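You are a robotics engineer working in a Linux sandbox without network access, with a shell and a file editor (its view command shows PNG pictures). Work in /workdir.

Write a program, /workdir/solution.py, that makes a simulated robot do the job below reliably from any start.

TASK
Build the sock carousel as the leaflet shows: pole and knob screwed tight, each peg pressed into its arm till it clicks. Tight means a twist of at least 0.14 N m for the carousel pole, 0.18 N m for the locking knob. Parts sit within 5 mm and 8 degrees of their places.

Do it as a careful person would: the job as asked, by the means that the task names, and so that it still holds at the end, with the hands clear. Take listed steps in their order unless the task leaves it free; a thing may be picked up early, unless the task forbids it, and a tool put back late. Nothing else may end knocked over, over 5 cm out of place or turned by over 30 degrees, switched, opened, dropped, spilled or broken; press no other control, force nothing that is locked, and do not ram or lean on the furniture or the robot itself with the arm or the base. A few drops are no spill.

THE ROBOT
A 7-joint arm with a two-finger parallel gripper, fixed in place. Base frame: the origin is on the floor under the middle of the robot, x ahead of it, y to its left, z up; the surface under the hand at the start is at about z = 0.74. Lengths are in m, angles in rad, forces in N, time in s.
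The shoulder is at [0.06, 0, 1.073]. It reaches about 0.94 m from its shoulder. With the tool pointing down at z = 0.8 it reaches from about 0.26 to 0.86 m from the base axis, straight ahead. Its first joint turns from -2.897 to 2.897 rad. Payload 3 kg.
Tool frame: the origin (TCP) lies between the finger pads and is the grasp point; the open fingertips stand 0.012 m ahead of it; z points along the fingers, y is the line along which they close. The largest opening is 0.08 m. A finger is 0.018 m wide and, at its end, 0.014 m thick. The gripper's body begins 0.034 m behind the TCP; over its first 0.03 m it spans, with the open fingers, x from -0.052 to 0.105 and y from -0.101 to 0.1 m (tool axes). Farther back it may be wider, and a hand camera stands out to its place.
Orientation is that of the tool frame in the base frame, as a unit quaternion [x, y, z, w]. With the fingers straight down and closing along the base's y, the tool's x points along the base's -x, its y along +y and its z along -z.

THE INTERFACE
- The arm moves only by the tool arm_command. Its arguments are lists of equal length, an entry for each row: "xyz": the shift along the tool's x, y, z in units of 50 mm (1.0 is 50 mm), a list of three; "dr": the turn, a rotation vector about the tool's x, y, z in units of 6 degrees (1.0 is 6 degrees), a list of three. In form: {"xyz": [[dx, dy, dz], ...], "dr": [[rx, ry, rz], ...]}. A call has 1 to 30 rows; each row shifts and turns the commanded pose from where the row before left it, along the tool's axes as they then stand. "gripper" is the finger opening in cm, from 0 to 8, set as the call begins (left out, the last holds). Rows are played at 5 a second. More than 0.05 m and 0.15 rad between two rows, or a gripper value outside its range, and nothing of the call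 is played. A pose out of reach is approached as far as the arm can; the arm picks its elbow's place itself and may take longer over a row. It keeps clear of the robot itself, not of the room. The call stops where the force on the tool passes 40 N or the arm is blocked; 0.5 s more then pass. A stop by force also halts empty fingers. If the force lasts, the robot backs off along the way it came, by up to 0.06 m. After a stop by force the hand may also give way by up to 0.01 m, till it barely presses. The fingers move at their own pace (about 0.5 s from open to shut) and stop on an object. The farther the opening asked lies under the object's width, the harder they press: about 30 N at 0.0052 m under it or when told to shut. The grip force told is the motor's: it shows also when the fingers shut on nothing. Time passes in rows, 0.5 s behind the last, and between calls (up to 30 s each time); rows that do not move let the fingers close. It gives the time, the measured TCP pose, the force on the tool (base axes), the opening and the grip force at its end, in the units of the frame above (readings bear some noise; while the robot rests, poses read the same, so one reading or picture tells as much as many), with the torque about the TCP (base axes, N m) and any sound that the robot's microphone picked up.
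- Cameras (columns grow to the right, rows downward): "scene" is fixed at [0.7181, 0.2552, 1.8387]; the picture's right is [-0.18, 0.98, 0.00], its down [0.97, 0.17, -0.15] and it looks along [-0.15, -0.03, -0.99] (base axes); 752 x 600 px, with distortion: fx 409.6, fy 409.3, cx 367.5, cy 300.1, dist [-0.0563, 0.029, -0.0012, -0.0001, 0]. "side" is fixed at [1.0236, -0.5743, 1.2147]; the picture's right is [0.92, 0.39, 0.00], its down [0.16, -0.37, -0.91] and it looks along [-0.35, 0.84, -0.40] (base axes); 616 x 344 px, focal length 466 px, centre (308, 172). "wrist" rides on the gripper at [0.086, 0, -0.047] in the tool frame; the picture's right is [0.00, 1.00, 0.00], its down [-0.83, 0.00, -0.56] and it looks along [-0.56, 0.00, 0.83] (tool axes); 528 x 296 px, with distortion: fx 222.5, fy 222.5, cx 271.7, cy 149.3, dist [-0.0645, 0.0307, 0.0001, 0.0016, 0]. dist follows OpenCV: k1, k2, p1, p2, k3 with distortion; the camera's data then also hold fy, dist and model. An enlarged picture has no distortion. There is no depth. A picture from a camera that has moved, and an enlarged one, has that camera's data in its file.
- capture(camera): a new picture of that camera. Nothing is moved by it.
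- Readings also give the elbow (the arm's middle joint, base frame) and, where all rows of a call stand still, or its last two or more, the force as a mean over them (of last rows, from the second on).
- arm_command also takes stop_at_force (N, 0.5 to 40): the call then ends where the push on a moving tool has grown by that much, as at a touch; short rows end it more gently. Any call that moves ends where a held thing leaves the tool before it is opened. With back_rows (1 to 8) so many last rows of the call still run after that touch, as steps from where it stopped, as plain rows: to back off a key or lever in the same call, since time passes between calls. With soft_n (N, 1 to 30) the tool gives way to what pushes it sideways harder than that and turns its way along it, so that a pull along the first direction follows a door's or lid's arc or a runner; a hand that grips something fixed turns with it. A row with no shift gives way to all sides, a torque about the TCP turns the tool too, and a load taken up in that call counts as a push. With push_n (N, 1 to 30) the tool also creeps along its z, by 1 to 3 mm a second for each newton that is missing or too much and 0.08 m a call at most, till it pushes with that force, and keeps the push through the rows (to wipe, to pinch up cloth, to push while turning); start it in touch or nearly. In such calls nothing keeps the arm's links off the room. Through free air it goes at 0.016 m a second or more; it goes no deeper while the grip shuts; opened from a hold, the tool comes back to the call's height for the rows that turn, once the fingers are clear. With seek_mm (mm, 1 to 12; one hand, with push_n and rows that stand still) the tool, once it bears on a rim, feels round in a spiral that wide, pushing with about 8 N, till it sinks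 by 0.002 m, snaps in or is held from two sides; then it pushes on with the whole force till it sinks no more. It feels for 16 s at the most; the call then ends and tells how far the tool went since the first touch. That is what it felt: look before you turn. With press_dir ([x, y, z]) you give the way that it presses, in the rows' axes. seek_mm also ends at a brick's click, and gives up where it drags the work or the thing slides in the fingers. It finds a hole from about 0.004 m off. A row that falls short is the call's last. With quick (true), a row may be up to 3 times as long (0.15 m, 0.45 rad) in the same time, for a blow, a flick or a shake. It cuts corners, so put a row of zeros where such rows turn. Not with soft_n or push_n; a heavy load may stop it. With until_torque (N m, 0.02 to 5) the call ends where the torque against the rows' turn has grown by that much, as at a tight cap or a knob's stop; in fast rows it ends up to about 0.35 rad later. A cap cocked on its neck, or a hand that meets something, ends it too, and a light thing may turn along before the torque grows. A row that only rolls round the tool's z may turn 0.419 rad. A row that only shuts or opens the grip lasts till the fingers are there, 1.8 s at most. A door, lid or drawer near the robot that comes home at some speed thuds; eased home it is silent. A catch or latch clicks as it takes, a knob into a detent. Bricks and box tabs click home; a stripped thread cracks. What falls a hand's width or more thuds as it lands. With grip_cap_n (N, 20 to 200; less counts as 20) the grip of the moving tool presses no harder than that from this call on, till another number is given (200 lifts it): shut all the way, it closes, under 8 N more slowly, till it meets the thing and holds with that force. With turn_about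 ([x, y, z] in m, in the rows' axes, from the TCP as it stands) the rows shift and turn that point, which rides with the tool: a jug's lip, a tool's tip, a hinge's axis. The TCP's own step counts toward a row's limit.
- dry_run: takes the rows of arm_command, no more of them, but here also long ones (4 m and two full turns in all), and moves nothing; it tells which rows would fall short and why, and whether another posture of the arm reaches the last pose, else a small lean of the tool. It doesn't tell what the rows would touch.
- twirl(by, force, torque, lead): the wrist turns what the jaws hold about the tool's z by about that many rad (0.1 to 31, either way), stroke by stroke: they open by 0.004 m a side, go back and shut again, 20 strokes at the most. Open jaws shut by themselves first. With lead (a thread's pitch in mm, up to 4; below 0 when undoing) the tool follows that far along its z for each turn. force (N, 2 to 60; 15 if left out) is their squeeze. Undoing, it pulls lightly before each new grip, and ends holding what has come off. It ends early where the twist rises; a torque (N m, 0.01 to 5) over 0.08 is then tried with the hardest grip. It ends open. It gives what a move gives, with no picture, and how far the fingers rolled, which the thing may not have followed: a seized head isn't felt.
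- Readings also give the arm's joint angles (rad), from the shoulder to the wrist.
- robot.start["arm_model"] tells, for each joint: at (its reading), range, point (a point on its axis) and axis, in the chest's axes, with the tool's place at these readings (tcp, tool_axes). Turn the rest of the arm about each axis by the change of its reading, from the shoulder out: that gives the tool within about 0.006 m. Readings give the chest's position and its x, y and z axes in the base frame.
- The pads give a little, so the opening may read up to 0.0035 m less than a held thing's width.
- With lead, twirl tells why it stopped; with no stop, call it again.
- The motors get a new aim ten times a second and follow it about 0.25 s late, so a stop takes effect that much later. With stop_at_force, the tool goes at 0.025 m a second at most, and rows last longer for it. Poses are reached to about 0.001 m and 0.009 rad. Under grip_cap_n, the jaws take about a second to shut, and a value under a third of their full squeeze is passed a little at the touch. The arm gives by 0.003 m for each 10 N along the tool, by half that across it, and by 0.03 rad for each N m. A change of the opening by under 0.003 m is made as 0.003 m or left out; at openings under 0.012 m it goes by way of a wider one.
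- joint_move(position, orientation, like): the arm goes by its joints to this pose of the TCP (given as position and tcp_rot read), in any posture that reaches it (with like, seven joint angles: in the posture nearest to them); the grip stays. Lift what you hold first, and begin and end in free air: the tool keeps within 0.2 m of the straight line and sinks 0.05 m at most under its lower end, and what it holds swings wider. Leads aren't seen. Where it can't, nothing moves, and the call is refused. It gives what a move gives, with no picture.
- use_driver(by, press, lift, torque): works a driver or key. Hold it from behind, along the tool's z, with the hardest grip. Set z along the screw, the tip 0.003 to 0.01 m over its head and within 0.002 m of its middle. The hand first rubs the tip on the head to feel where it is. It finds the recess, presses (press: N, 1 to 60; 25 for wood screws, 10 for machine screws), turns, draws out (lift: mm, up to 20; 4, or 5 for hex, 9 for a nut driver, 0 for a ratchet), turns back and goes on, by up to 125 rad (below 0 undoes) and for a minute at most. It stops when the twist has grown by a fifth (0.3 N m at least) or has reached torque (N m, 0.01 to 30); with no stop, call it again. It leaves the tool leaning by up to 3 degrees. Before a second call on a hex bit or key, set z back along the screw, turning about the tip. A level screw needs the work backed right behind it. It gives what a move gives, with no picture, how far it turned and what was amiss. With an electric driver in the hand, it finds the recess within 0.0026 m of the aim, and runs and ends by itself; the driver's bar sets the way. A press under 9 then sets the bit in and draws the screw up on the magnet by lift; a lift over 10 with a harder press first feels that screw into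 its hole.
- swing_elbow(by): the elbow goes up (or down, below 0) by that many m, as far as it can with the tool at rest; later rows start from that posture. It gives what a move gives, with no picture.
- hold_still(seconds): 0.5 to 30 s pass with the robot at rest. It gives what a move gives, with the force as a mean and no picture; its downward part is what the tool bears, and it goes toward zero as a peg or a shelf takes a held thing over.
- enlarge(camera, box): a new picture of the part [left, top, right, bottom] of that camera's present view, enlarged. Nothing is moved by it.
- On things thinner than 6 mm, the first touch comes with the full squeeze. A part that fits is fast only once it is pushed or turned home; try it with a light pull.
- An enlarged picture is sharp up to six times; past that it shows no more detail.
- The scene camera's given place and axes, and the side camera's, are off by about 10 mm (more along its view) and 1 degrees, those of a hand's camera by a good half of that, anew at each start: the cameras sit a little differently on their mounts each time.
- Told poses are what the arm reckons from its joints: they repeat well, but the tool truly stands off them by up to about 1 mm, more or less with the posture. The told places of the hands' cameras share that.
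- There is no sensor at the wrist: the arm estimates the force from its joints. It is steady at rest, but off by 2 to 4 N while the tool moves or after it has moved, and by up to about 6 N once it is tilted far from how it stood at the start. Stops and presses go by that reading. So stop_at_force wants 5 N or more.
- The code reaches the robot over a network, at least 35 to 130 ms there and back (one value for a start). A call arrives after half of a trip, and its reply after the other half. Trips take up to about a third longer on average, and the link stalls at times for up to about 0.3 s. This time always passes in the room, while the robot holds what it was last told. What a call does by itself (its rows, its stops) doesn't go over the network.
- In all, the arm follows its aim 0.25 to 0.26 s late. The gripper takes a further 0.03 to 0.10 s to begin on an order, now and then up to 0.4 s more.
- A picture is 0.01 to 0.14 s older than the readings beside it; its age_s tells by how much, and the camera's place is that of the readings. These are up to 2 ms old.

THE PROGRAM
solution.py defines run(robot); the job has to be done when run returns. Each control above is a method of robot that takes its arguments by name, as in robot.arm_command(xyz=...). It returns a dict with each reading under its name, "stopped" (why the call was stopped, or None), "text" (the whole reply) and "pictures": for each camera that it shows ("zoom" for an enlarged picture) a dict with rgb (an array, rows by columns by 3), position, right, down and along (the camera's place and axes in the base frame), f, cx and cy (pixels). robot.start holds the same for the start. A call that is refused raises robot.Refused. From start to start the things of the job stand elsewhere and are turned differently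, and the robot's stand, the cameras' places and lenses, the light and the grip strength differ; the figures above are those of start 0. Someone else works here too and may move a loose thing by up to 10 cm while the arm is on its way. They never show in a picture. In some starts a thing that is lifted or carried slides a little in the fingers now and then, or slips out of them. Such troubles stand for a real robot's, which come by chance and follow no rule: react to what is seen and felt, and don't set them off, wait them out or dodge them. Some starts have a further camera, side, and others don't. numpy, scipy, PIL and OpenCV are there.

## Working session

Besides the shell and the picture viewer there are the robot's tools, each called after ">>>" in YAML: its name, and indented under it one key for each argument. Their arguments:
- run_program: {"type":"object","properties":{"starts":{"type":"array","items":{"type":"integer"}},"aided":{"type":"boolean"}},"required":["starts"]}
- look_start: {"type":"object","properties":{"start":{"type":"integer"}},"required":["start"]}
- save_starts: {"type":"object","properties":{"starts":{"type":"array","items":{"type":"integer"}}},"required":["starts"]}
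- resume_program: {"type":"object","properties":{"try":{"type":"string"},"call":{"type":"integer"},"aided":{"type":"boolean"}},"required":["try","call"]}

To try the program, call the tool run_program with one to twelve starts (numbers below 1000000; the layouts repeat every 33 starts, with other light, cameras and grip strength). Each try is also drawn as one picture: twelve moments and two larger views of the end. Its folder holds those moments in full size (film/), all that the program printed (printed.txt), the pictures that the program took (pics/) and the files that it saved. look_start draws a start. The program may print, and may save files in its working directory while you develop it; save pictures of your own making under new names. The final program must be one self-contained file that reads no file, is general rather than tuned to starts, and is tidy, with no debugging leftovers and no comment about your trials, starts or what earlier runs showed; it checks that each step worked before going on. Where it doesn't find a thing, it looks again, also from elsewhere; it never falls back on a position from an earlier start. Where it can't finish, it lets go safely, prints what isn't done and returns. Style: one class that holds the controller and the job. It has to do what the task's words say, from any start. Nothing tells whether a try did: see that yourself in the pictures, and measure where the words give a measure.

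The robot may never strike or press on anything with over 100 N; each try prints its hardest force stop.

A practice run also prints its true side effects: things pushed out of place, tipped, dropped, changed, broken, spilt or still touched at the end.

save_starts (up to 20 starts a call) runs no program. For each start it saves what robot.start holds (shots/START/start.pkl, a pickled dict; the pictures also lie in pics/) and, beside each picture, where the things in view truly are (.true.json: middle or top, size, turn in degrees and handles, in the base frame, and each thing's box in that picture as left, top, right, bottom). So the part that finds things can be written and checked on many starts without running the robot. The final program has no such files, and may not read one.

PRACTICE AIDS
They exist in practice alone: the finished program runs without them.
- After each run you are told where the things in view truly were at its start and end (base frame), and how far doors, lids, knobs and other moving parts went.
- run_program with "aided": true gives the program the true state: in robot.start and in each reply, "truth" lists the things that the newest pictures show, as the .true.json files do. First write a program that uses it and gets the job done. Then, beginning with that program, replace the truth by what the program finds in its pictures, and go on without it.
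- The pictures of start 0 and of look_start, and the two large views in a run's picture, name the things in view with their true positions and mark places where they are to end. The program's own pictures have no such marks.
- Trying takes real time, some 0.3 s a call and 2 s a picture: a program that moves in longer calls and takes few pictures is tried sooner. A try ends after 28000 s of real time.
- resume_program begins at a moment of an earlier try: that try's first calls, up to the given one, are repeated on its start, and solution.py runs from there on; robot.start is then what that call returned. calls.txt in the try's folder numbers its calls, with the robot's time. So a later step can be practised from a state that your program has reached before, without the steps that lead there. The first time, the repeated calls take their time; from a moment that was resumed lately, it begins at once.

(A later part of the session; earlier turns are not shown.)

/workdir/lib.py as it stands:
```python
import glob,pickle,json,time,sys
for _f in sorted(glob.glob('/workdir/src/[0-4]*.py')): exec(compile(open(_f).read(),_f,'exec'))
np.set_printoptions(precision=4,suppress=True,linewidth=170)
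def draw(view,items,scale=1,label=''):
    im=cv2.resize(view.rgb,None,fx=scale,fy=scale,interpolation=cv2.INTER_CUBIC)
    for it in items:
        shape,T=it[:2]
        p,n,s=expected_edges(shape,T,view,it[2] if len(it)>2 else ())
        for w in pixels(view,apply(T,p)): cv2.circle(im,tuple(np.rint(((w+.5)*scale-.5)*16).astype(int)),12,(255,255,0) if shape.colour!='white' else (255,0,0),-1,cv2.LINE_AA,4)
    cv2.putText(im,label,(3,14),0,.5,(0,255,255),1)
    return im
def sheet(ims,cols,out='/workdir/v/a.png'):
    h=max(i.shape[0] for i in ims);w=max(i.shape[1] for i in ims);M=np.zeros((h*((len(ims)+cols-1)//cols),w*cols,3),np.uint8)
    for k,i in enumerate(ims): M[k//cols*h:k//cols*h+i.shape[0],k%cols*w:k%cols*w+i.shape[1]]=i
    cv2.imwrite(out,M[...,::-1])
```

>>> run_program:
  starts: [10,11,12,13,14,15,16,17,18,19]
  aided: true

```text
start 10: the program ran to its end; ended at 28 s after 16 calls; force stops 0; side effects: none; picture: runs/019_start10/film.png
truly, at the start (base frame, m): weighted carousel foot middle [0.633, 0.331, 0.761], turned -121.0 degrees; slotted hub middle [0.864, 0.213, 0.764], turned -99.0 degrees; carousel arm middle [0.349, 0.476, 0.755], turned -53.0 degrees; carousel arm middle [0.394, 0.509, 0.755], turned -53.0 degrees; carousel arm middle [0.439, 0.542, 0.755], turned -53.0 degrees; carousel arm middle [0.484, 0.576, 0.755], turned -53.0 degrees; carousel arm middle [0.529, 0.609, 0.755], turned -53.0 degrees; carousel pole middle [0.918, 0.074, 0.759], turned 80.0 degrees; locking knob middle [0.809, 0.089, 0.76], turned -139.0 degrees; swivel peg middle [0.687, 0.112, 0.777], turned -57.0 degrees; swivel peg middle [0.714, 0.07, 0.777], turned -57.0 degrees; swivel peg middle [0.845, -0.036, 0.756],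 turned 117.0 degrees; swivel peg middle [0.768, -0.014, 0.777], turned -57.0 degrees; swivel peg middle [0.86, 0.025, 0.752], turned 99.0 degrees; green arm tray middle [0.439, 0.542, 0.746], turned -53.0 degrees
truly, at the end (base frame, m): weighted carousel foot middle [0.633, 0.331, 0.761], turned -121.0 degrees; slotted hub middle [0.864, 0.213, 0.764], turned -99.0 degrees; carousel arm middle [0.349, 0.476, 0.755], turned -53.0 degrees; carousel arm middle [0.394, 0.509, 0.755], turned -53.0 degrees; carousel arm middle [0.439, 0.542, 0.755], turned -53.0 degrees; carousel arm middle [0.484, 0.576, 0.755], turned -53.0 degrees; carousel arm middle [0.529, 0.609, 0.755], turned -53.0 degrees; carousel pole middle [0.918, 0.074, 0.759], turned 80.0 degrees; locking knob middle [0.809, 0.089, 0.76], turned -139.0 degrees; swivel peg middle [0.687, 0.112, 0.777], turned -57.0 degrees; swivel peg middle [0.714, 0.07, 0.777], turned -57.0 degrees; swivel peg middle [0.845, -0.036, 0.756], turned 117.0 degrees; swivel peg middle [0.768, -0.014, 0.777], turned -57.0 degrees; swivel peg middle [0.86, 0.025, 0.752], turned 99.0 degrees; green peg tray middle [0.83, 0.085, 0.767], turned -57.0 degrees; leaflet middle [0.944, 0.421, 0.873], turned -44.0 degrees

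start 11: the program ran to its end; ended at 28 s after 16 calls; force stops 0; side effects: none; picture: runs/019_start11/film.png
truly, at the start (base frame, m): weighted carousel foot middle [0.469, 0.413, 0.761], turned -177.0 degrees; slotted hub middle [0.719, 0.306, 0.764], turned -113.0 degrees; carousel arm middle [0.162, 0.455, 0.755], turned -26.0 degrees; carousel arm middle [0.186, 0.505, 0.755], turned -26.0 degrees; carousel arm middle [0.211, 0.556, 0.755], turned -26.0 degrees; carousel arm middle [0.235, 0.606, 0.755], turned -26.0 degrees; carousel arm middle [0.259, 0.657, 0.755], turned -26.0 degrees; carousel pole middle [0.845, 0.197, 0.83], turned -8.0 degrees; locking knob middle [0.704, 0.1, 0.76], turned 51.0 degrees; swivel peg middle [0.581, 0.135, 0.777], turned -27.0 degrees; swivel peg middle [0.626, 0.113, 0.777], turned -27.0 degrees; swivel peg middle [0.77, 0.097, 0.753], turned 20.0 degrees; swivel peg middle [0.807, 0.227, 0.752], turned 172.0 degrees; swivel peg middle [0.775, 0.198, 0.752], turned -2.0 degrees; green arm tray middle [0.211, 0.556, 0.746], turned -26.0 degrees
truly, at the end (base frame, m): weighted carousel foot middle [0.469, 0.413, 0.761], turned -177.0 degrees; slotted hub middle [0.719, 0.306, 0.764], turned -113.0 degrees; carousel arm middle [0.162, 0.455, 0.755], turned -26.0 degrees; carousel arm middle [0.186, 0.505, 0.755], turned -26.0 degrees; carousel arm middle [0.211, 0.556, 0.755], turned -26.0 degrees; carousel arm middle [0.235, 0.606, 0.755], turned -26.0 degrees; carousel arm middle [0.259, 0.657, 0.755], turned -26.0 degrees; carousel pole middle [0.845, 0.197, 0.83], turned -8.0 degrees; locking knob middle [0.704, 0.1, 0.76], turned 51.0 degrees; swivel peg middle [0.581, 0.135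, 0.777], turned -27.0 degrees; swivel peg middle [0.626, 0.113, 0.777], turned -27.0 degrees; swivel peg middle [0.77, 0.097, 0.753], turned 20.0 degrees; swivel peg middle [0.807, 0.227, 0.752], turned 172.0 degrees; swivel peg middle [0.775, 0.198, 0.752], turned -2.0 degrees; green peg tray middle [0.717, 0.184, 0.767], turned -27.0 degrees; leaflet middle [0.863, 0.488, 0.873], turned -43.0 degrees

start 12: the program ran to its end; ended at 29 s after 16 calls; force stops 0; side effects: none; picture: runs/019_start12/film.png
truly, at the start (base frame, m): weighted carousel foot middle [0.598, 0.294, 0.761], turned -176.0 degrees; slotted hub middle [0.778, 0.214, 0.764], turned 78.0 degrees; carousel arm middle [0.315, 0.307, 0.755], turned -7.0 degrees; carousel arm middle [0.322, 0.363, 0.755], turned -7.0 degrees; carousel arm middle [0.329, 0.418, 0.755], turned -7.0 degrees; carousel arm middle [0.336, 0.474, 0.755], turned -7.0 degrees; carousel arm middle [0.344, 0.53, 0.755], turned -7.0 degrees; carousel pole middle [0.907, 0.092, 0.759], turned 55.0 degrees; locking knob middle [0.853, 0.142, 0.76], turned 68.0 degrees; swivel peg middle [0.648, 0.072, 0.777], turned -34.0 degrees; swivel peg middle [0.69, 0.044, 0.777], turned -34.0 degrees; swivel peg middle [0.869, 0.019, 0.756], turned 130.0 degrees; swivel peg middle [0.81, 0.056, 0.752], turned 165.0 degrees; swivel peg middle [0.885, -0.054, 0.748], turned 154.0 degrees; green arm tray middle [0.329, 0.418, 0.746], turned -7.0 degrees
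truly, at the end (base frame, m): weighted carousel foot middle [0.598, 0.294, 0.761], turned -176.0 degrees; slotted hub middle [0.778, 0.214, 0.764], turned 78.0 degrees; carousel arm middle [0.315, 0.307, 0.755], turned -7.0 degrees; carousel arm middle [0.322, 0.363, 0.755], turned -7.0 degrees; carousel arm middle [0.329, 0.418, 0.755], turned -7.0 degrees; carousel arm middle [0.336, 0.474, 0.755], turned -7.0 degrees; carousel arm middle [0.344, 0.53, 0.755], turned -7.0 degrees; carousel pole middle [0.907, 0.092, 0.759], turned 55.0 degrees; locking knob middle [0.853, 0.142, 0.76], turned 68.0 degrees; swivel peg middle [0.648, 0.072, 0.777], turned -34.0 degrees; swivel peg middle [0.69, 0.044, 0.777], turned -34.0 degrees; swivel peg middle [0.869, 0.019, 0.756], turned 130.0 degrees; swivel peg middle [0.81, 0.056, 0.752], turned 165.0 degrees; swivel peg middle [0.885, -0.054, 0.748], turned 154.0 degrees; green peg tray middle [0.79, 0.104, 0.767], turned -34.0 degrees; leaflet middle [0.874, 0.435, 0.873], turned -36.0 degrees

start 13: the program ran to its end; ended at 30 s after 16 calls; force stops 0; side effects: none; picture: runs/019_start13/film.png
truly, at the start (base frame, m): weighted carousel foot middle [0.339, 0.63, 0.761], turned -44.0 degrees; slotted hub middle [0.6, 0.587, 0.764], turned -23.0 degrees; carousel arm middle [0.068, 0.563, 0.755], turned -7.0 degrees; carousel arm middle [0.075, 0.619, 0.755], turned -7.0 degrees; carousel arm middle [0.081, 0.674, 0.755], turned -7.0 degrees; carousel arm middle [0.088, 0.73, 0.755], turned -7.0 degrees; carousel arm middle [0.095, 0.785, 0.755], turned -7.0 degrees; carousel pole middle [0.71, 0.46, 0.759], turned -81.0 degrees; locking knob middle [0.637, 0.486, 0.76], turned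 -2.0 degrees; swivel peg middle [0.524, 0.4, 0.777], turned -2.0 degrees; swivel peg middle [0.574, 0.398, 0.777], turned -2.0 degrees; swivel peg middle [0.686, 0.364, 0.756], turned 73.0 degrees; swivel peg middle [0.667, 0.43, 0.752], turned -180.0 degrees; swivel peg middle [0.725, 0.547, 0.752], turned -106.0 degrees; green arm tray middle [0.081, 0.674, 0.746], turned -7.0 degrees
truly, at the end (base frame, m): weighted carousel foot middle [0.339, 0.63, 0.761], turned -44.0 degrees; slotted hub middle [0.6, 0.587, 0.764], turned -23.0 degrees; carousel arm middle [0.068, 0.563, 0.755], turned -7.0 degrees; carousel arm middle [0.075, 0.619, 0.755], turned -7.0 degrees; carousel arm middle [0.081, 0.674, 0.755], turned -7.0 degrees; carousel arm middle [0.088, 0.73, 0.755], turned -7.0 degrees; carousel arm middle [0.095, 0.785, 0.755], turned -7.0 degrees; carousel pole middle [0.71, 0.46, 0.759], turned -81.0 degrees; locking knob middle [0.637, 0.486, 0.76], turned -2.0 degrees; swivel peg middle [0.524, 0.4, 0.777], turned -2.0 degrees; swivel peg middle [0.574, 0.398, 0.777], turned -2.0 degrees; swivel peg middle [0.686, 0.364, 0.756], turned 73.0 degrees; swivel peg middle [0.667, 0.43, 0.752], turned -180.0 degrees; swivel peg middle [0.725, 0.547, 0.752], turned -106.0 degrees; green peg tray middle [0.627, 0.502, 0.767], turned -2.0 degrees; leaflet middle [0.554, 0.849, 0.873], turned -16.0 degrees

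start 14: the program ran to its end; ended at 29 s after 16 calls; force stops 0; side effects: none; picture: runs/019_start14/film.png
truly, at the start (base frame, m): weighted carousel foot middle [0.486, 0.475, 0.761], turned 98.0 degrees; slotted hub middle [0.699, 0.322, 0.764], turned -42.0 degrees; carousel arm middle [0.179, 0.573, 0.755], turned -42.0 degrees; carousel arm middle [0.217, 0.615, 0.755], turned -42.0 degrees; carousel arm middle [0.254, 0.657, 0.755], turned -42.0 degrees; carousel arm middle [0.291, 0.699, 0.755], turned -42.0 degrees; carousel arm middle [0.329, 0.74, 0.755], turned -42.0 degrees; carousel pole middle [0.798, 0.253, 0.83], turned -42.0 degrees; locking knob middle [0.728, 0.189, 0.76], turned 136.0 degrees; swivel peg middle [0.535, 0.214, 0.777], turned -42.0 degrees; swivel peg middle [0.572, 0.18, 0.777], turned -42.0 degrees; swivel peg middle [0.689, 0.238, 0.752], turned 81.0 degrees; swivel peg middle [0.815, 0.218, 0.753], turned 155.0 degrees; swivel peg middle [0.739, 0.275, 0.752], turned 65.0 degrees; green arm tray middle [0.254, 0.657, 0.746], turned -42.0 degrees
truly, at the end (base frame, m): weighted carousel foot middle [0.486, 0.475, 0.761], turned 98.0 degrees; slotted hub middle [0.699, 0.322, 0.764], turned -42.0 degrees; carousel arm middle [0.179, 0.573, 0.755], turned -42.0 degrees; carousel arm middle [0.217, 0.615, 0.755], turned -42.0 degrees; carousel arm middle [0.254, 0.657, 0.755], turned -42.0 degrees; carousel arm middle [0.291, 0.699, 0.755], turned -42.0 degrees; carousel arm middle [0.329, 0.74, 0.755], turned -42.0 degrees; carousel pole middle [0.798, 0.253, 0.83], turned -42.0 degrees; locking knob middle [0.728, 0.189, 0.76], turned 136.0 degrees; swivel peg middle [0.535, 0.214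, 0.777], turned -42.0 degrees; swivel peg middle [0.572, 0.18, 0.777], turned -42.0 degrees; swivel peg middle [0.689, 0.238, 0.752], turned 81.0 degrees; swivel peg middle [0.815, 0.218, 0.753], turned 155.0 degrees; swivel peg middle [0.739, 0.275, 0.752], turned 65.0 degrees; green peg tray middle [0.68, 0.225, 0.767], turned -42.0 degrees; leaflet middle [0.789, 0.557, 0.873], turned -44.0 degrees

start 15: the program ran to its end; ended at 29 s after 16 calls; force stops 0; side effects: none; picture: runs/019_start15/film.png
truly, at the start (base frame, m): weighted carousel foot middle [0.605, 0.447, 0.761], turned 180.0 degrees; slotted hub middle [0.831, 0.305, 0.764], turned 141.0 degrees; carousel arm middle [0.294, 0.485, 0.755], turned -33.0 degrees; carousel arm middle [0.324, 0.532, 0.755], turned -33.0 degrees; carousel arm middle [0.355, 0.579, 0.755], turned -33.0 degrees; carousel arm middle [0.385, 0.626, 0.755], turned -33.0 degrees; carousel arm middle [0.416, 0.673, 0.755], turned -33.0 degrees; carousel pole middle [0.88, 0.236, 0.759], turned 6.0 degrees; locking knob middle [0.829, 0.143, 0.76], turned -167.0 degrees; swivel peg middle [0.675, 0.196, 0.777], turned -36.0 degrees; swivel peg middle [0.715, 0.167, 0.777], turned -36.0 degrees; swivel peg middle [0.851, 0.046, 0.757], turned -36.0 degrees; swivel peg middle [0.9, 0.18, 0.752], turned 59.0 degrees; swivel peg middle [0.801, 0.071, 0.757], turned 54.0 degrees
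truly, at the end (base frame, m): weighted carousel foot middle [0.605, 0.447, 0.761], turned 180.0 degrees; slotted hub middle [0.831, 0.305, 0.764], turned 141.0 degrees; carousel arm middle [0.294, 0.485, 0.755], turned -33.0 degrees; carousel arm middle [0.324, 0.532, 0.755], turned -33.0 degrees; carousel arm middle [0.355, 0.579, 0.755], turned -33.0 degrees; carousel arm middle [0.385, 0.626, 0.755], turned -33.0 degrees; carousel arm middle [0.416, 0.673, 0.755], turned -33.0 degrees; carousel pole middle [0.88, 0.236, 0.759], turned 6.0 degrees; locking knob middle [0.829, 0.143, 0.76], turned -167.0 degrees; swivel peg middle [0.675, 0.196, 0.777], turned -36.0 degrees; swivel peg middle [0.715, 0.167, 0.777], turned -36.0 degrees; swivel peg middle [0.851, 0.046, 0.757], turned -36.0 degrees; swivel peg middle [0.9, 0.18, 0.752], turned 59.0 degrees; swivel peg middle [0.801, 0.071, 0.757], turned 54.0 degrees; green peg tray middle [0.817, 0.223, 0.767], turned -36.0 degrees; leaflet middle [0.93, 0.523, 0.873], turned -28.0 degrees

start 16: the program ran to its end; ended at 29 s after 16 calls; force stops 0; side effects: none; picture: runs/019_start16/film.png
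truly, at the start (base frame, m): weighted carousel foot middle [0.45, 0.385, 0.761], turned 40.0 degrees; slotted hub middle [0.736, 0.283, 0.764], turned 16.0 degrees; carousel arm middle [0.104, 0.447, 0.755], turned -45.0 degrees; carousel arm middle [0.143, 0.487, 0.755], turned -45.0 degrees; carousel arm middle [0.183, 0.526, 0.755], turned -45.0 degrees; carousel arm middle [0.223, 0.566, 0.755], turned -45.0 degrees; carousel arm middle [0.262, 0.605, 0.755], turned -45.0 degrees; carousel pole middle [0.806, 0.201, 0.83], turned -44.0 degrees; locking knob middle [0.705, 0.187, 0.76], turned -147.0 degrees; swivel peg middle [0.542, 0.17, 0.777], turned -44.0 degrees; swivel peg middle [0.578, 0.136, 0.777], turned -44.0 degrees; swivel peg middle [0.789, 0.119, 0.759], turned 48.0 degrees; swivel peg middle [0.789, 0.066, 0.749], turned -30.0 degrees; swivel peg middle [0.672, 0.079, 0.752], turned 81.0 degrees; green arm tray middle [0.183, 0.526, 0.746], turned -45.0 degrees
truly, at the end (base frame, m): weighted carousel foot middle [0.45, 0.385, 0.761], turned 40.0 degrees; slotted hub middle [0.736, 0.283, 0.764], turned 16.0 degrees; carousel arm middle [0.104, 0.447, 0.755], turned -45.0 degrees; carousel arm middle [0.143, 0.487, 0.755], turned -45.0 degrees; carousel arm middle [0.183, 0.526, 0.755], turned -45.0 degrees; carousel arm middle [0.223, 0.566, 0.755], turned -45.0 degrees; carousel arm middle [0.262, 0.605, 0.755], turned -45.0 degrees; carousel pole middle [0.806, 0.201, 0.83], turned -44.0 degrees; locking knob middle [0.705, 0.187, 0.76], turned -147.0 degrees; swivel peg middle [0.542, 0.17, 0.777], turned -44.0 degrees; swivel peg middle [0.578, 0.136, 0.777], turned -44.0 degrees; swivel peg middle [0.789, 0.119, 0.759], turned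 48.0 degrees; swivel peg middle [0.789, 0.066, 0.749], turned -30.0 degrees; swivel peg middle [0.672, 0.079, 0.752], turned 81.0 degrees; green peg tray middle [0.686, 0.177, 0.767], turned -44.0 degrees; leaflet middle [0.832, 0.485, 0.873], turned -49.0 degrees

start 17: the program ran to its end; ended at 28 s after 16 calls; force stops 0; side effects: none; picture: runs/019_start17/film.png
truly, at the start (base frame, m): weighted carousel foot middle [0.472, 0.352, 0.761], turned -48.0 degrees; slotted hub middle [0.744, 0.26, 0.764], turned -30.0 degrees; carousel arm middle [0.206, 0.389, 0.755], turned -27.0 degrees; carousel arm middle [0.231, 0.439, 0.755], turned -27.0 degrees; carousel arm middle [0.256, 0.489, 0.755], turned -27.0 degrees; carousel arm middle [0.281, 0.539, 0.755], turned -27.0 degrees; carousel arm middle [0.306, 0.589, 0.755], turned -27.0 degrees; carousel pole middle [0.836, 0.193, 0.759], turned 110.0 degrees; locking knob middle [0.805, 0.132, 0.76], turned -12.0 degrees; swivel peg middle [0.605, 0.121, 0.777], turned -30.0 degrees; swivel peg middle [0.648, 0.096, 0.777], turned -30.0 degrees; swivel peg middle [0.721, 0.153, 0.752], turned 71.0 degrees; swivel peg middle [0.843, 0.063, 0.749], turned -19.0 degrees; swivel peg middle [0.778, 0.02, 0.777], turned -30.0 degrees; green peg tray middle [0.744, 0.162, 0.767], turned -30.0 degrees
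truly, at the end (base frame, m): weighted carousel foot middle [0.472, 0.352, 0.761], turned -48.0 degrees; slotted hub middle [0.744, 0.26, 0.764], turned -30.0 degrees; carousel arm middle [0.206, 0.389, 0.755], turned -27.0 degrees; carousel arm middle [0.231, 0.439, 0.755], turned -27.0 degrees; carousel arm middle [0.256, 0.489, 0.755], turned -27.0 degrees; carousel arm middle [0.281, 0.539, 0.755], turned -27.0 degrees; carousel arm middle [0.306, 0.589, 0.755], turned -27.0 degrees; carousel pole middle [0.836, 0.193, 0.759], turned 110.0 degrees; locking knob middle [0.805, 0.132, 0.76], turned -12.0 degrees; swivel peg middle [0.605, 0.121, 0.777], turned -30.0 degrees; swivel peg middle [0.648, 0.096, 0.777], turned -30.0 degrees; swivel peg middle [0.721, 0.153, 0.752], turned 71.0 degrees; swivel peg middle [0.843, 0.063, 0.749], turned -19.0 degrees; swivel peg middle [0.778, 0.02, 0.777], turned -30.0 degrees; green peg tray middle [0.744, 0.162, 0.767], turned -30.0 degrees; leaflet middle [0.768, 0.51, 0.873], turned -31.0 degrees

start 18: the program ran to its end; ended at 29 s after 16 calls; force stops 0; side effects: none; picture: runs/019_start18/film.png
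truly, at the start (base frame, m): weighted carousel foot middle [0.576, 0.136, 0.761], turned 119.0 degrees; slotted hub middle [0.752, 0.024, 0.764], turned -139.0 degrees; carousel arm middle [0.308, 0.236, 0.755], turned -55.0 degrees; carousel arm middle [0.354, 0.268, 0.755], turned -55.0 degrees; carousel arm middle [0.4, 0.3, 0.755], turned -55.0 degrees; carousel arm middle [0.445, 0.333, 0.755], turned -55.0 degrees; carousel arm middle [0.491, 0.365, 0.755], turned -55.0 degrees; carousel pole middle [0.853, -0.104, 0.76], turned -70.0 degrees; locking knob middle [0.755, -0.148, 0.76], turned 137.0 degrees; swivel peg middle [0.602, -0.102, 0.777], turned -47.0 degrees; swivel peg middle [0.637, -0.139, 0.777], turned -47.0 degrees; swivel peg middle [0.654, -0.201, 0.757], turned 44.0 degrees; swivel peg middle [0.931, -0.172, 0.749], turned 159.0 degrees; swivel peg middle [0.773, -0.082, 0.752], turned 164.0 degrees; green arm tray middle [0.4, 0.3, 0.746], turned -55.0 degrees; green peg tray middle [0.747, -0.103, 0.767], turned -47.0 degrees
truly, at the end (base frame, m): weighted carousel foot middle [0.576, 0.136, 0.761], turned 119.0 degrees; slotted hub middle [0.752, 0.024, 0.764], turned -139.0 degrees; carousel arm middle [0.308, 0.236, 0.755], turned -55.0 degrees; carousel arm middle [0.354, 0.268, 0.755], turned -55.0 degrees; carousel arm middle [0.4, 0.3, 0.755], turned -55.0 degrees; carousel arm middle [0.445, 0.333, 0.755], turned -55.0 degrees; carousel arm middle [0.491, 0.365, 0.755], turned -55.0 degrees; carousel pole middle [0.853, -0.104, 0.76], turned -70.0 degrees; locking knob middle [0.755, -0.148, 0.76], turned 137.0 degrees; swivel peg middle [0.602, -0.102, 0.777], turned -47.0 degrees; swivel peg middle [0.637, -0.139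, 0.777], turned -47.0 degrees; swivel peg middle [0.654, -0.201, 0.757], turned 44.0 degrees; swivel peg middle [0.931, -0.172, 0.749], turned 159.0 degrees; swivel peg middle [0.773, -0.082, 0.752], turned 164.0 degrees; green peg tray middle [0.747, -0.103, 0.767], turned -47.0 degrees; leaflet middle [0.947, 0.148, 0.873], turned -41.0 degrees

start 19: the program ran to its end; ended at 28 s after 16 calls; force stops 0; side effects: none; picture: runs/019_start19/film.png
truly, at the start (base frame, m): weighted carousel foot middle [0.511, 0.243, 0.761], turned 66.0 degrees; slotted hub middle [0.759, 0.134, 0.764], turned -13.0 degrees; carousel arm middle [0.212, 0.365, 0.755], turned -39.0 degrees; carousel arm middle [0.247, 0.409, 0.755], turned -39.0 degrees; carousel arm middle [0.282, 0.453, 0.755], turned -39.0 degrees; carousel arm middle [0.317, 0.496, 0.755], turned -39.0 degrees; carousel arm middle [0.352, 0.54, 0.755], turned -39.0 degrees; carousel pole middle [0.833, -0.023, 0.759], turned 107.0 degrees; locking knob middle [0.771, 0.001, 0.76], turned -81.0 degrees; swivel peg middle [0.608, 0.052, 0.777], turned -58.0 degrees; swivel peg middle [0.634, 0.009, 0.777], turned -58.0 degrees; swivel peg middle [0.839, 0.027, 0.752], turned -118.0 degrees; swivel peg middle [0.714, -0.067, 0.752], turned 179.0 degrees; swivel peg middle [0.699, -0.144, 0.759], turned 17.0 degrees; green arm tray middle [0.282, 0.453, 0.746], turned -39.0 degrees
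truly, at the end (base frame, m): weighted carousel foot middle [0.511, 0.243, 0.761], turned 66.0 degrees; slotted hub middle [0.759, 0.134, 0.764], turned -13.0 degrees; carousel arm middle [0.212, 0.365, 0.755], turned -39.0 degrees; carousel arm middle [0.247, 0.409, 0.755], turned -39.0 degrees; carousel arm middle [0.282, 0.453, 0.755], turned -39.0 degrees; carousel arm middle [0.317, 0.496, 0.755], turned -39.0 degrees; carousel arm middle [0.352, 0.54, 0.755], turned -39.0 degrees; carousel pole middle [0.833, -0.023, 0.759], turned 107.0 degrees; locking knob middle [0.771, 0.001, 0.76], turned -81.0 degrees; swivel peg middle [0.608, 0.052, 0.777], turned -58.0 degrees; swivel peg middle [0.634, 0.009, 0.777], turned -58.0 degrees; swivel peg middle [0.839, 0.027, 0.752], turned -118.0 degrees; swivel peg middle [0.714, -0.067, 0.752], turned 179.0 degrees; swivel peg middle [0.699, -0.144, 0.759], turned 17.0 degrees; green peg tray middle [0.75, 0.022, 0.767], turned -58.0 degrees; leaflet middle [0.912, 0.301, 0.873], turned -40.0 degrees
```

```bash
cd /workdir; mkdir -p data; for s in $(seq 0 19); do cp runs/01[89]_start$s/log.pkl data/$s.pkl; done; cat > t.py <<'E'
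from lib import *
ims=[]
for s in (5,8,11,15):
    L=pickle.load(open(f'data/{s}.pkl','rb'))
    for e in L:
        if e['name'] in('scenezoom','pegs0','pegs1','pegs2'): 
            im=e['pic']['rgb']
            ims.append(im[130:426,112:640] if e['name']=='scenezoom' else im)
sheet(ims,4)
E
python t.py
```

```text
(no output)
```

View /workdir/v/a.png

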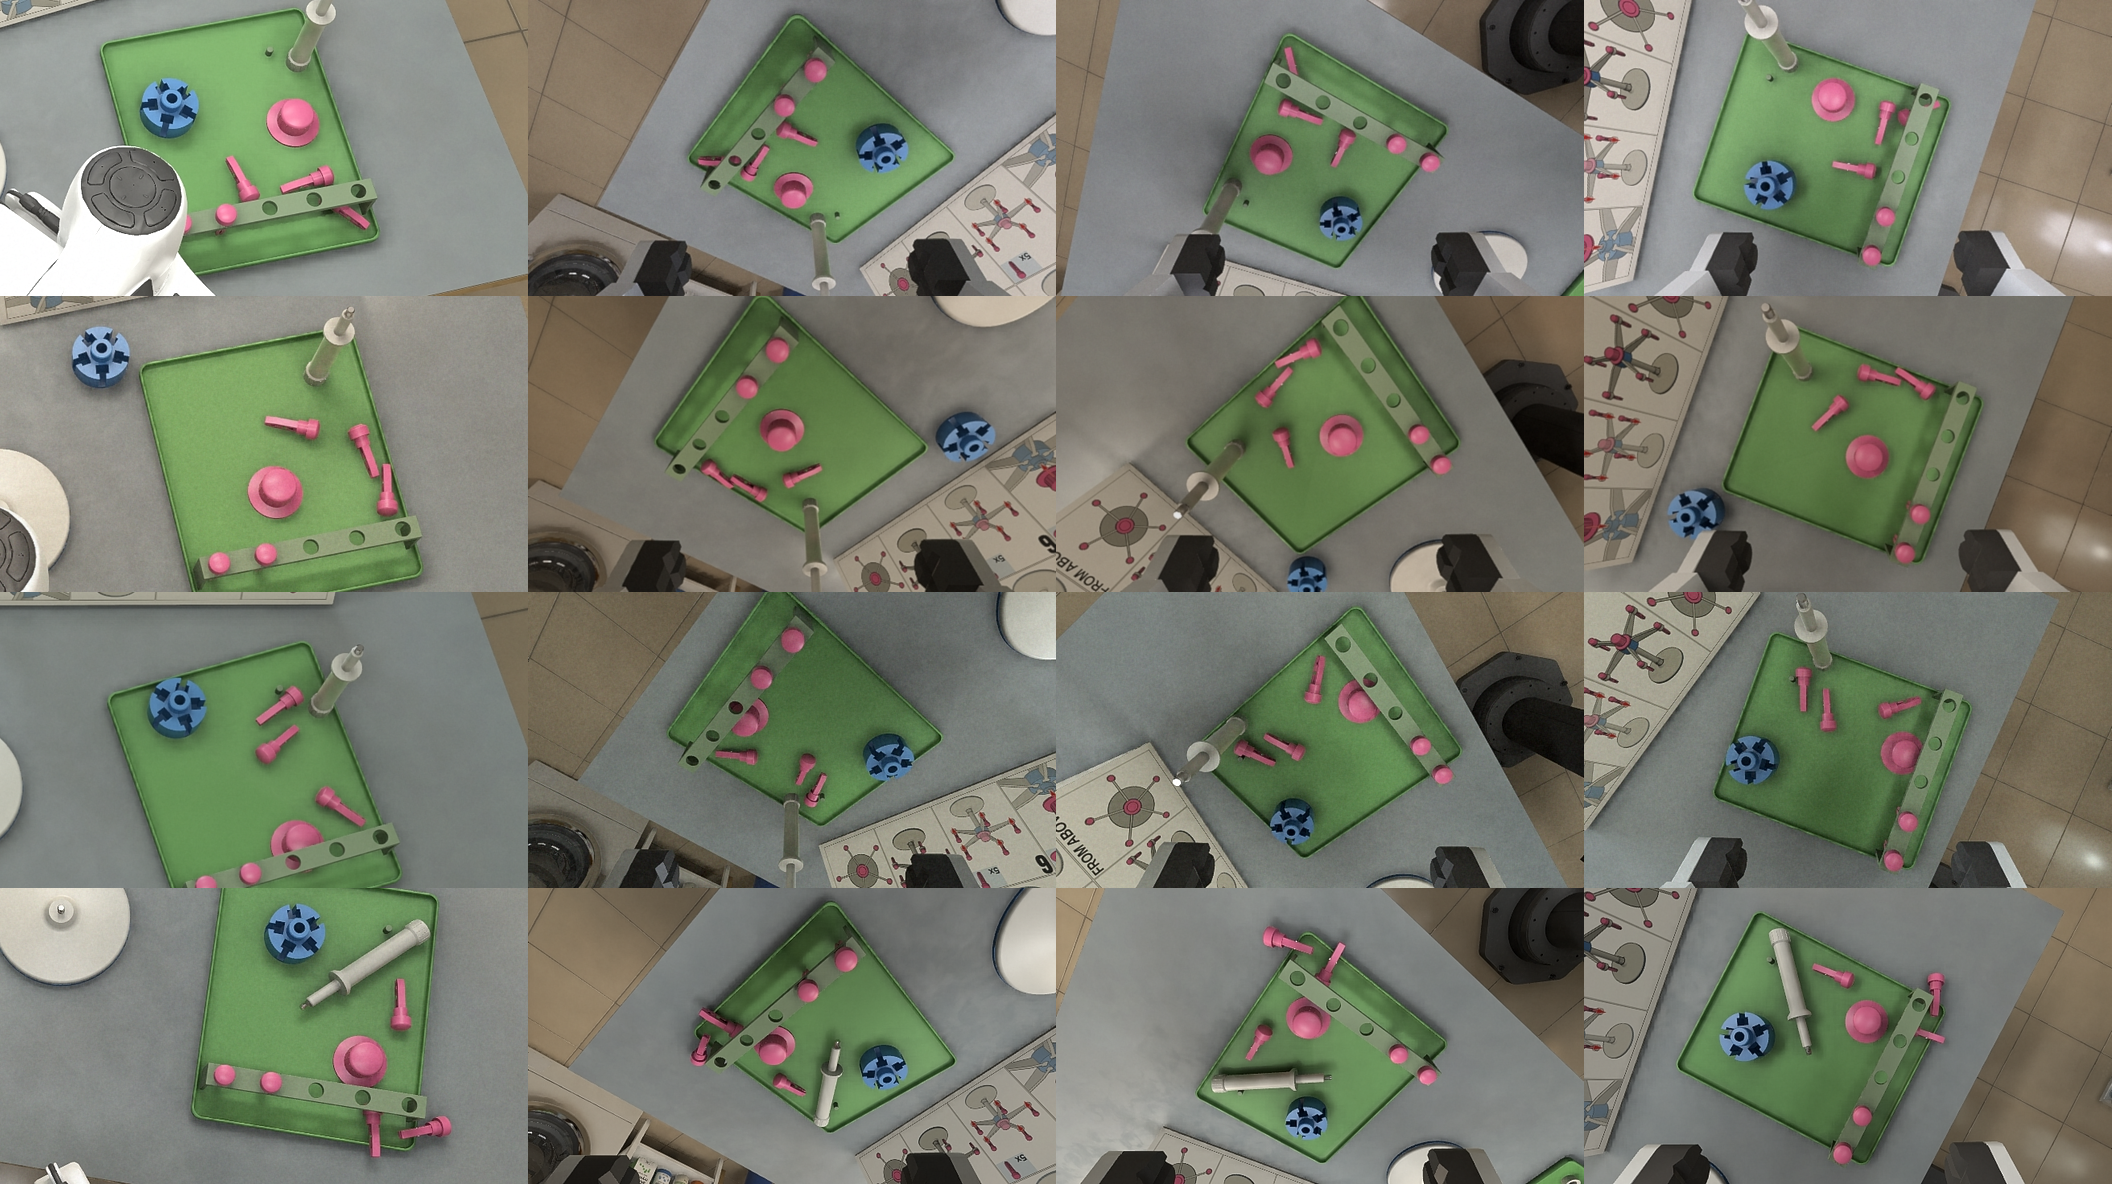

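```bash
cd /workdir; ls; wc -l src/*; cat src/00_head.py src/10_geom.py src/20_kin.py
```

```text
data
dims.py
lib.py
mk.sh
mont.py
ortho.py
pics
rect.py
runs
shots
show.py
showlog.py
solution.py
src
start0
summ.py
t.py
v
x
   19 src/00_head.py
   77 src/10_geom.py
   67 src/20_kin.py
   87 src/30_shapes.py
  199 src/40_vision.py
  449 total
"""Builds the sock carousel: pole, hub, five arms, knob, five pegs.

Parts are found by their colours and measured by fitting their shapes to the edges in the pictures.
Grasps are chosen by a search that checks reach and clearance; every step is checked before the next.
"""
import itertools
from types import SimpleNamespace as Record

import cv2
import numpy as np
from scipy.spatial import ConvexHull, cKDTree
from scipy.spatial.transform import Rotation

MM = 0.001
DEG = np.pi / 180
X, Y, Z = np.eye(3)
TABLE = 0.74
TRAY_FLOOR = TABLE + 4 * MM


# ---------------------------------------------------------------- poses

def pose(position=(0, 0, 0), rotation=None):
    T = np.eye(4)
    T[:3, 3] = position
    if rotation is not None:
        T[:3, :3] = rotation
    return T


def inverse(T):
    return pose(-T[:3, :3].T @ T[:3, 3], T[:3, :3].T)


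def apply(T, points):
    return np.asarray(points) @ T[:3, :3].T + T[:3, 3]


def turn(rotation_vector):
    return Rotation.from_rotvec(rotation_vector).as_matrix()


def turn_between(A, B):
    """The rotation vector that takes pose A's axes to pose B's, in A's axes."""
    return Rotation.from_matrix(A[:3, :3].T @ B[:3, :3]).as_rotvec()


def about_z(angle):
    angle = np.asarray(angle, float)
    R = np.zeros(angle.shape + (3, 3))
    R[..., 0, 0] = R[..., 1, 1] = np.cos(angle)
    R[..., 1, 0] = np.sin(angle)
    R[..., 0, 1] = -R[..., 1, 0]
    R[..., 2, 2] = 1
    return R


def unit(vector):
    vector = np.asarray(vector, float)
    return vector / np.maximum(np.linalg.norm(vector, axis=-1, keepdims=True), 1e-12)


def heading(angle):
    return np.array([np.cos(angle), np.sin(angle), 0.0])


def bearing(vector):
    return np.arctan2(vector[1], vector[0])


def wrapped(angle, period=2 * np.pi):
    return (angle + period / 2) % period - period / 2


def angle_between(a, b):
    return np.arccos(np.clip(unit(a) @ unit(b), -1, 1))


def least_turn(a, b):
    """The smallest rotation that takes direction a to direction b."""
    return turn(unit(np.cross(a, b)) * angle_between(a, b))


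def shifted(T, shift):
    return pose(T[:3, 3] + shift, T[:3, :3])


def nudged(T, step):
    """T moved by step: a shift and a turn, both in T's own axes."""
    return T @ pose(step[:3], turn(step[3:6]))


def facing_down(azimuth, pitch=0.0, roll=0.0):
    """Tool axes with x towards azimuth; a positive pitch swings the fingers that way."""
    return about_z(azimuth) @ np.diag([1.0, -1.0, -1.0]) @ turn(pitch * Y) @ turn(roll * X)


# ---------------------------------------------------------------- the arm's kinematics

SHOULDER = np.array([0.06, 0.0, 1.073])
LINKS = [(0, 0, 0), (0, 0, -90), (0, 0.316, 90), (0.0825, 0, 90), (-0.0825, 0.384, -90), (0, 0, 90), (0.088, 0.207, 90)]
TWISTS = [turn(twist * DEG * X) for _, _, twist in LINKS]
JOINT_LOW = np.array([-2.862, -1.728, -2.862, 0.105, -2.862, -0.576, -3.648])
JOINT_HIGH = np.array([2.862, 1.728, 2.862, 3.037, 2.862, 3.124, 2.077])


def link_frames(joints):
    """Origin and axes of each link, the last being the tool's, for one or many postures."""
    angles = np.asarray(joints) * (1, 1, 1, -1, 1, -1, 1) + (0, 0, 0, 0, 0, np.pi, np.pi)
    p, R, frames = SHOULDER, np.eye(3), []
    for k, (a, d, _) in enumerate(LINKS):
        p = p + R[..., 0] * a
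        R = R @ TWISTS[k] @ about_z(angles[..., k])
        p = p + R[..., 2] * d
        frames.append((p, R))
    return frames


def postures(tools, count=48):
    """Elbow-up joint angles for each tool pose, over a sweep of the last joint; NaN where there are none."""
    R, p = tools[:, None, :3, :3], tools[:, None, :3, 3]
    q7 = np.linspace(JOINT_LOW[6], JOINT_HIGH[6], count)
    R6 = R @ about_z(-q7 - np.pi) @ TWISTS[6].T
    back = np.einsum('...ji,...j->...i', R6, SHOULDER - (p - 0.207 * R[..., 2] - 0.088 * R6[..., 0]))
    upper, fore = np.hypot(0.316, 0.0825), np.hypot(0.384, 0.0825)
    solutions = []
    with np.errstate(invalid='ignore'):
        q4 = np.arccos(((back ** 2).sum(-1) - upper ** 2 - fore ** 2) / (2 * upper * fore))
        q4 = q4 + np.arctan2(0.0825, 0.316) + np.arctan2(0.0825, 0.384)
        R34 = TWISTS[3] @ about_z(-q4)
        in_forearm = np.array([-0.0825, 0, -0.316]) @ R34 - (-0.0825, 0.384, 0)
        swing = np.arcsin(in_forearm[..., 1] / np.hypot(back[..., 0], back[..., 1]))
        for bend in (swing, np.pi - swing):
            bend = bend - np.arctan2(back[..., 1], back[..., 0])
            R56 = TWISTS[5] @ about_z(bend)
            v = np.einsum('...ij,...j->...i', R56, back) * np.sign(in_forearm[..., :1])
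            q5 = np.arctan2(-v[..., 1], v[..., 0])
            R3 = R6 @ np.swapaxes(R34 @ TWISTS[4] @ about_z(q5) @ R56, -1, -2)
            for s in (1, -1):
                solutions.append(np.stack([
                    np.arctan2(s * R3[..., 1, 2], s * R3[..., 0, 2]), s * np.arccos(np.clip(R3[..., 2, 2], -1, 1)),
                    np.arctan2(s * R3[..., 2, 1], -s * R3[..., 2, 0]), q4, q5,
                    wrapped(np.pi - bend - 1.3) + 1.3, q7 + 0 * q4], -1))
    return np.concatenate(solutions, 1)


def strain(joints):
    """How awkward postures are: near a stop or full stretch, or with the elbow swung out. Infinite if unfit."""
    room = np.minimum(joints - JOINT_LOW, JOINT_HIGH - joints)
    swing = joints[..., 2] * np.minimum(1, 0.4 + np.abs(joints[..., 1]))
    cost = (swing ** 2 + 0.15 * joints[..., 4] ** 2 + 30 * (np.maximum(0.3 - room, 0) ** 2).sum(-1)
            + 12 * np.maximum(0.9 - joints[..., 3], 0) ** 2)
    fit = (room.min(-1) > 0.04) & (np.abs(joints[..., 2]) < 1.5) & (joints[..., 3] > 0.55)
    return np.where(fit, cost, np.inf)


def best_postures(tools, count=96):
    """The easiest posture for each tool pose, and its strain."""
    options = postures(np.asarray(tools).reshape(-1, 4, 4), count)
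    cost = strain(options)
    pick = np.arange(len(cost)), cost.argmin(1)
    return options[pick], cost[pick]
```

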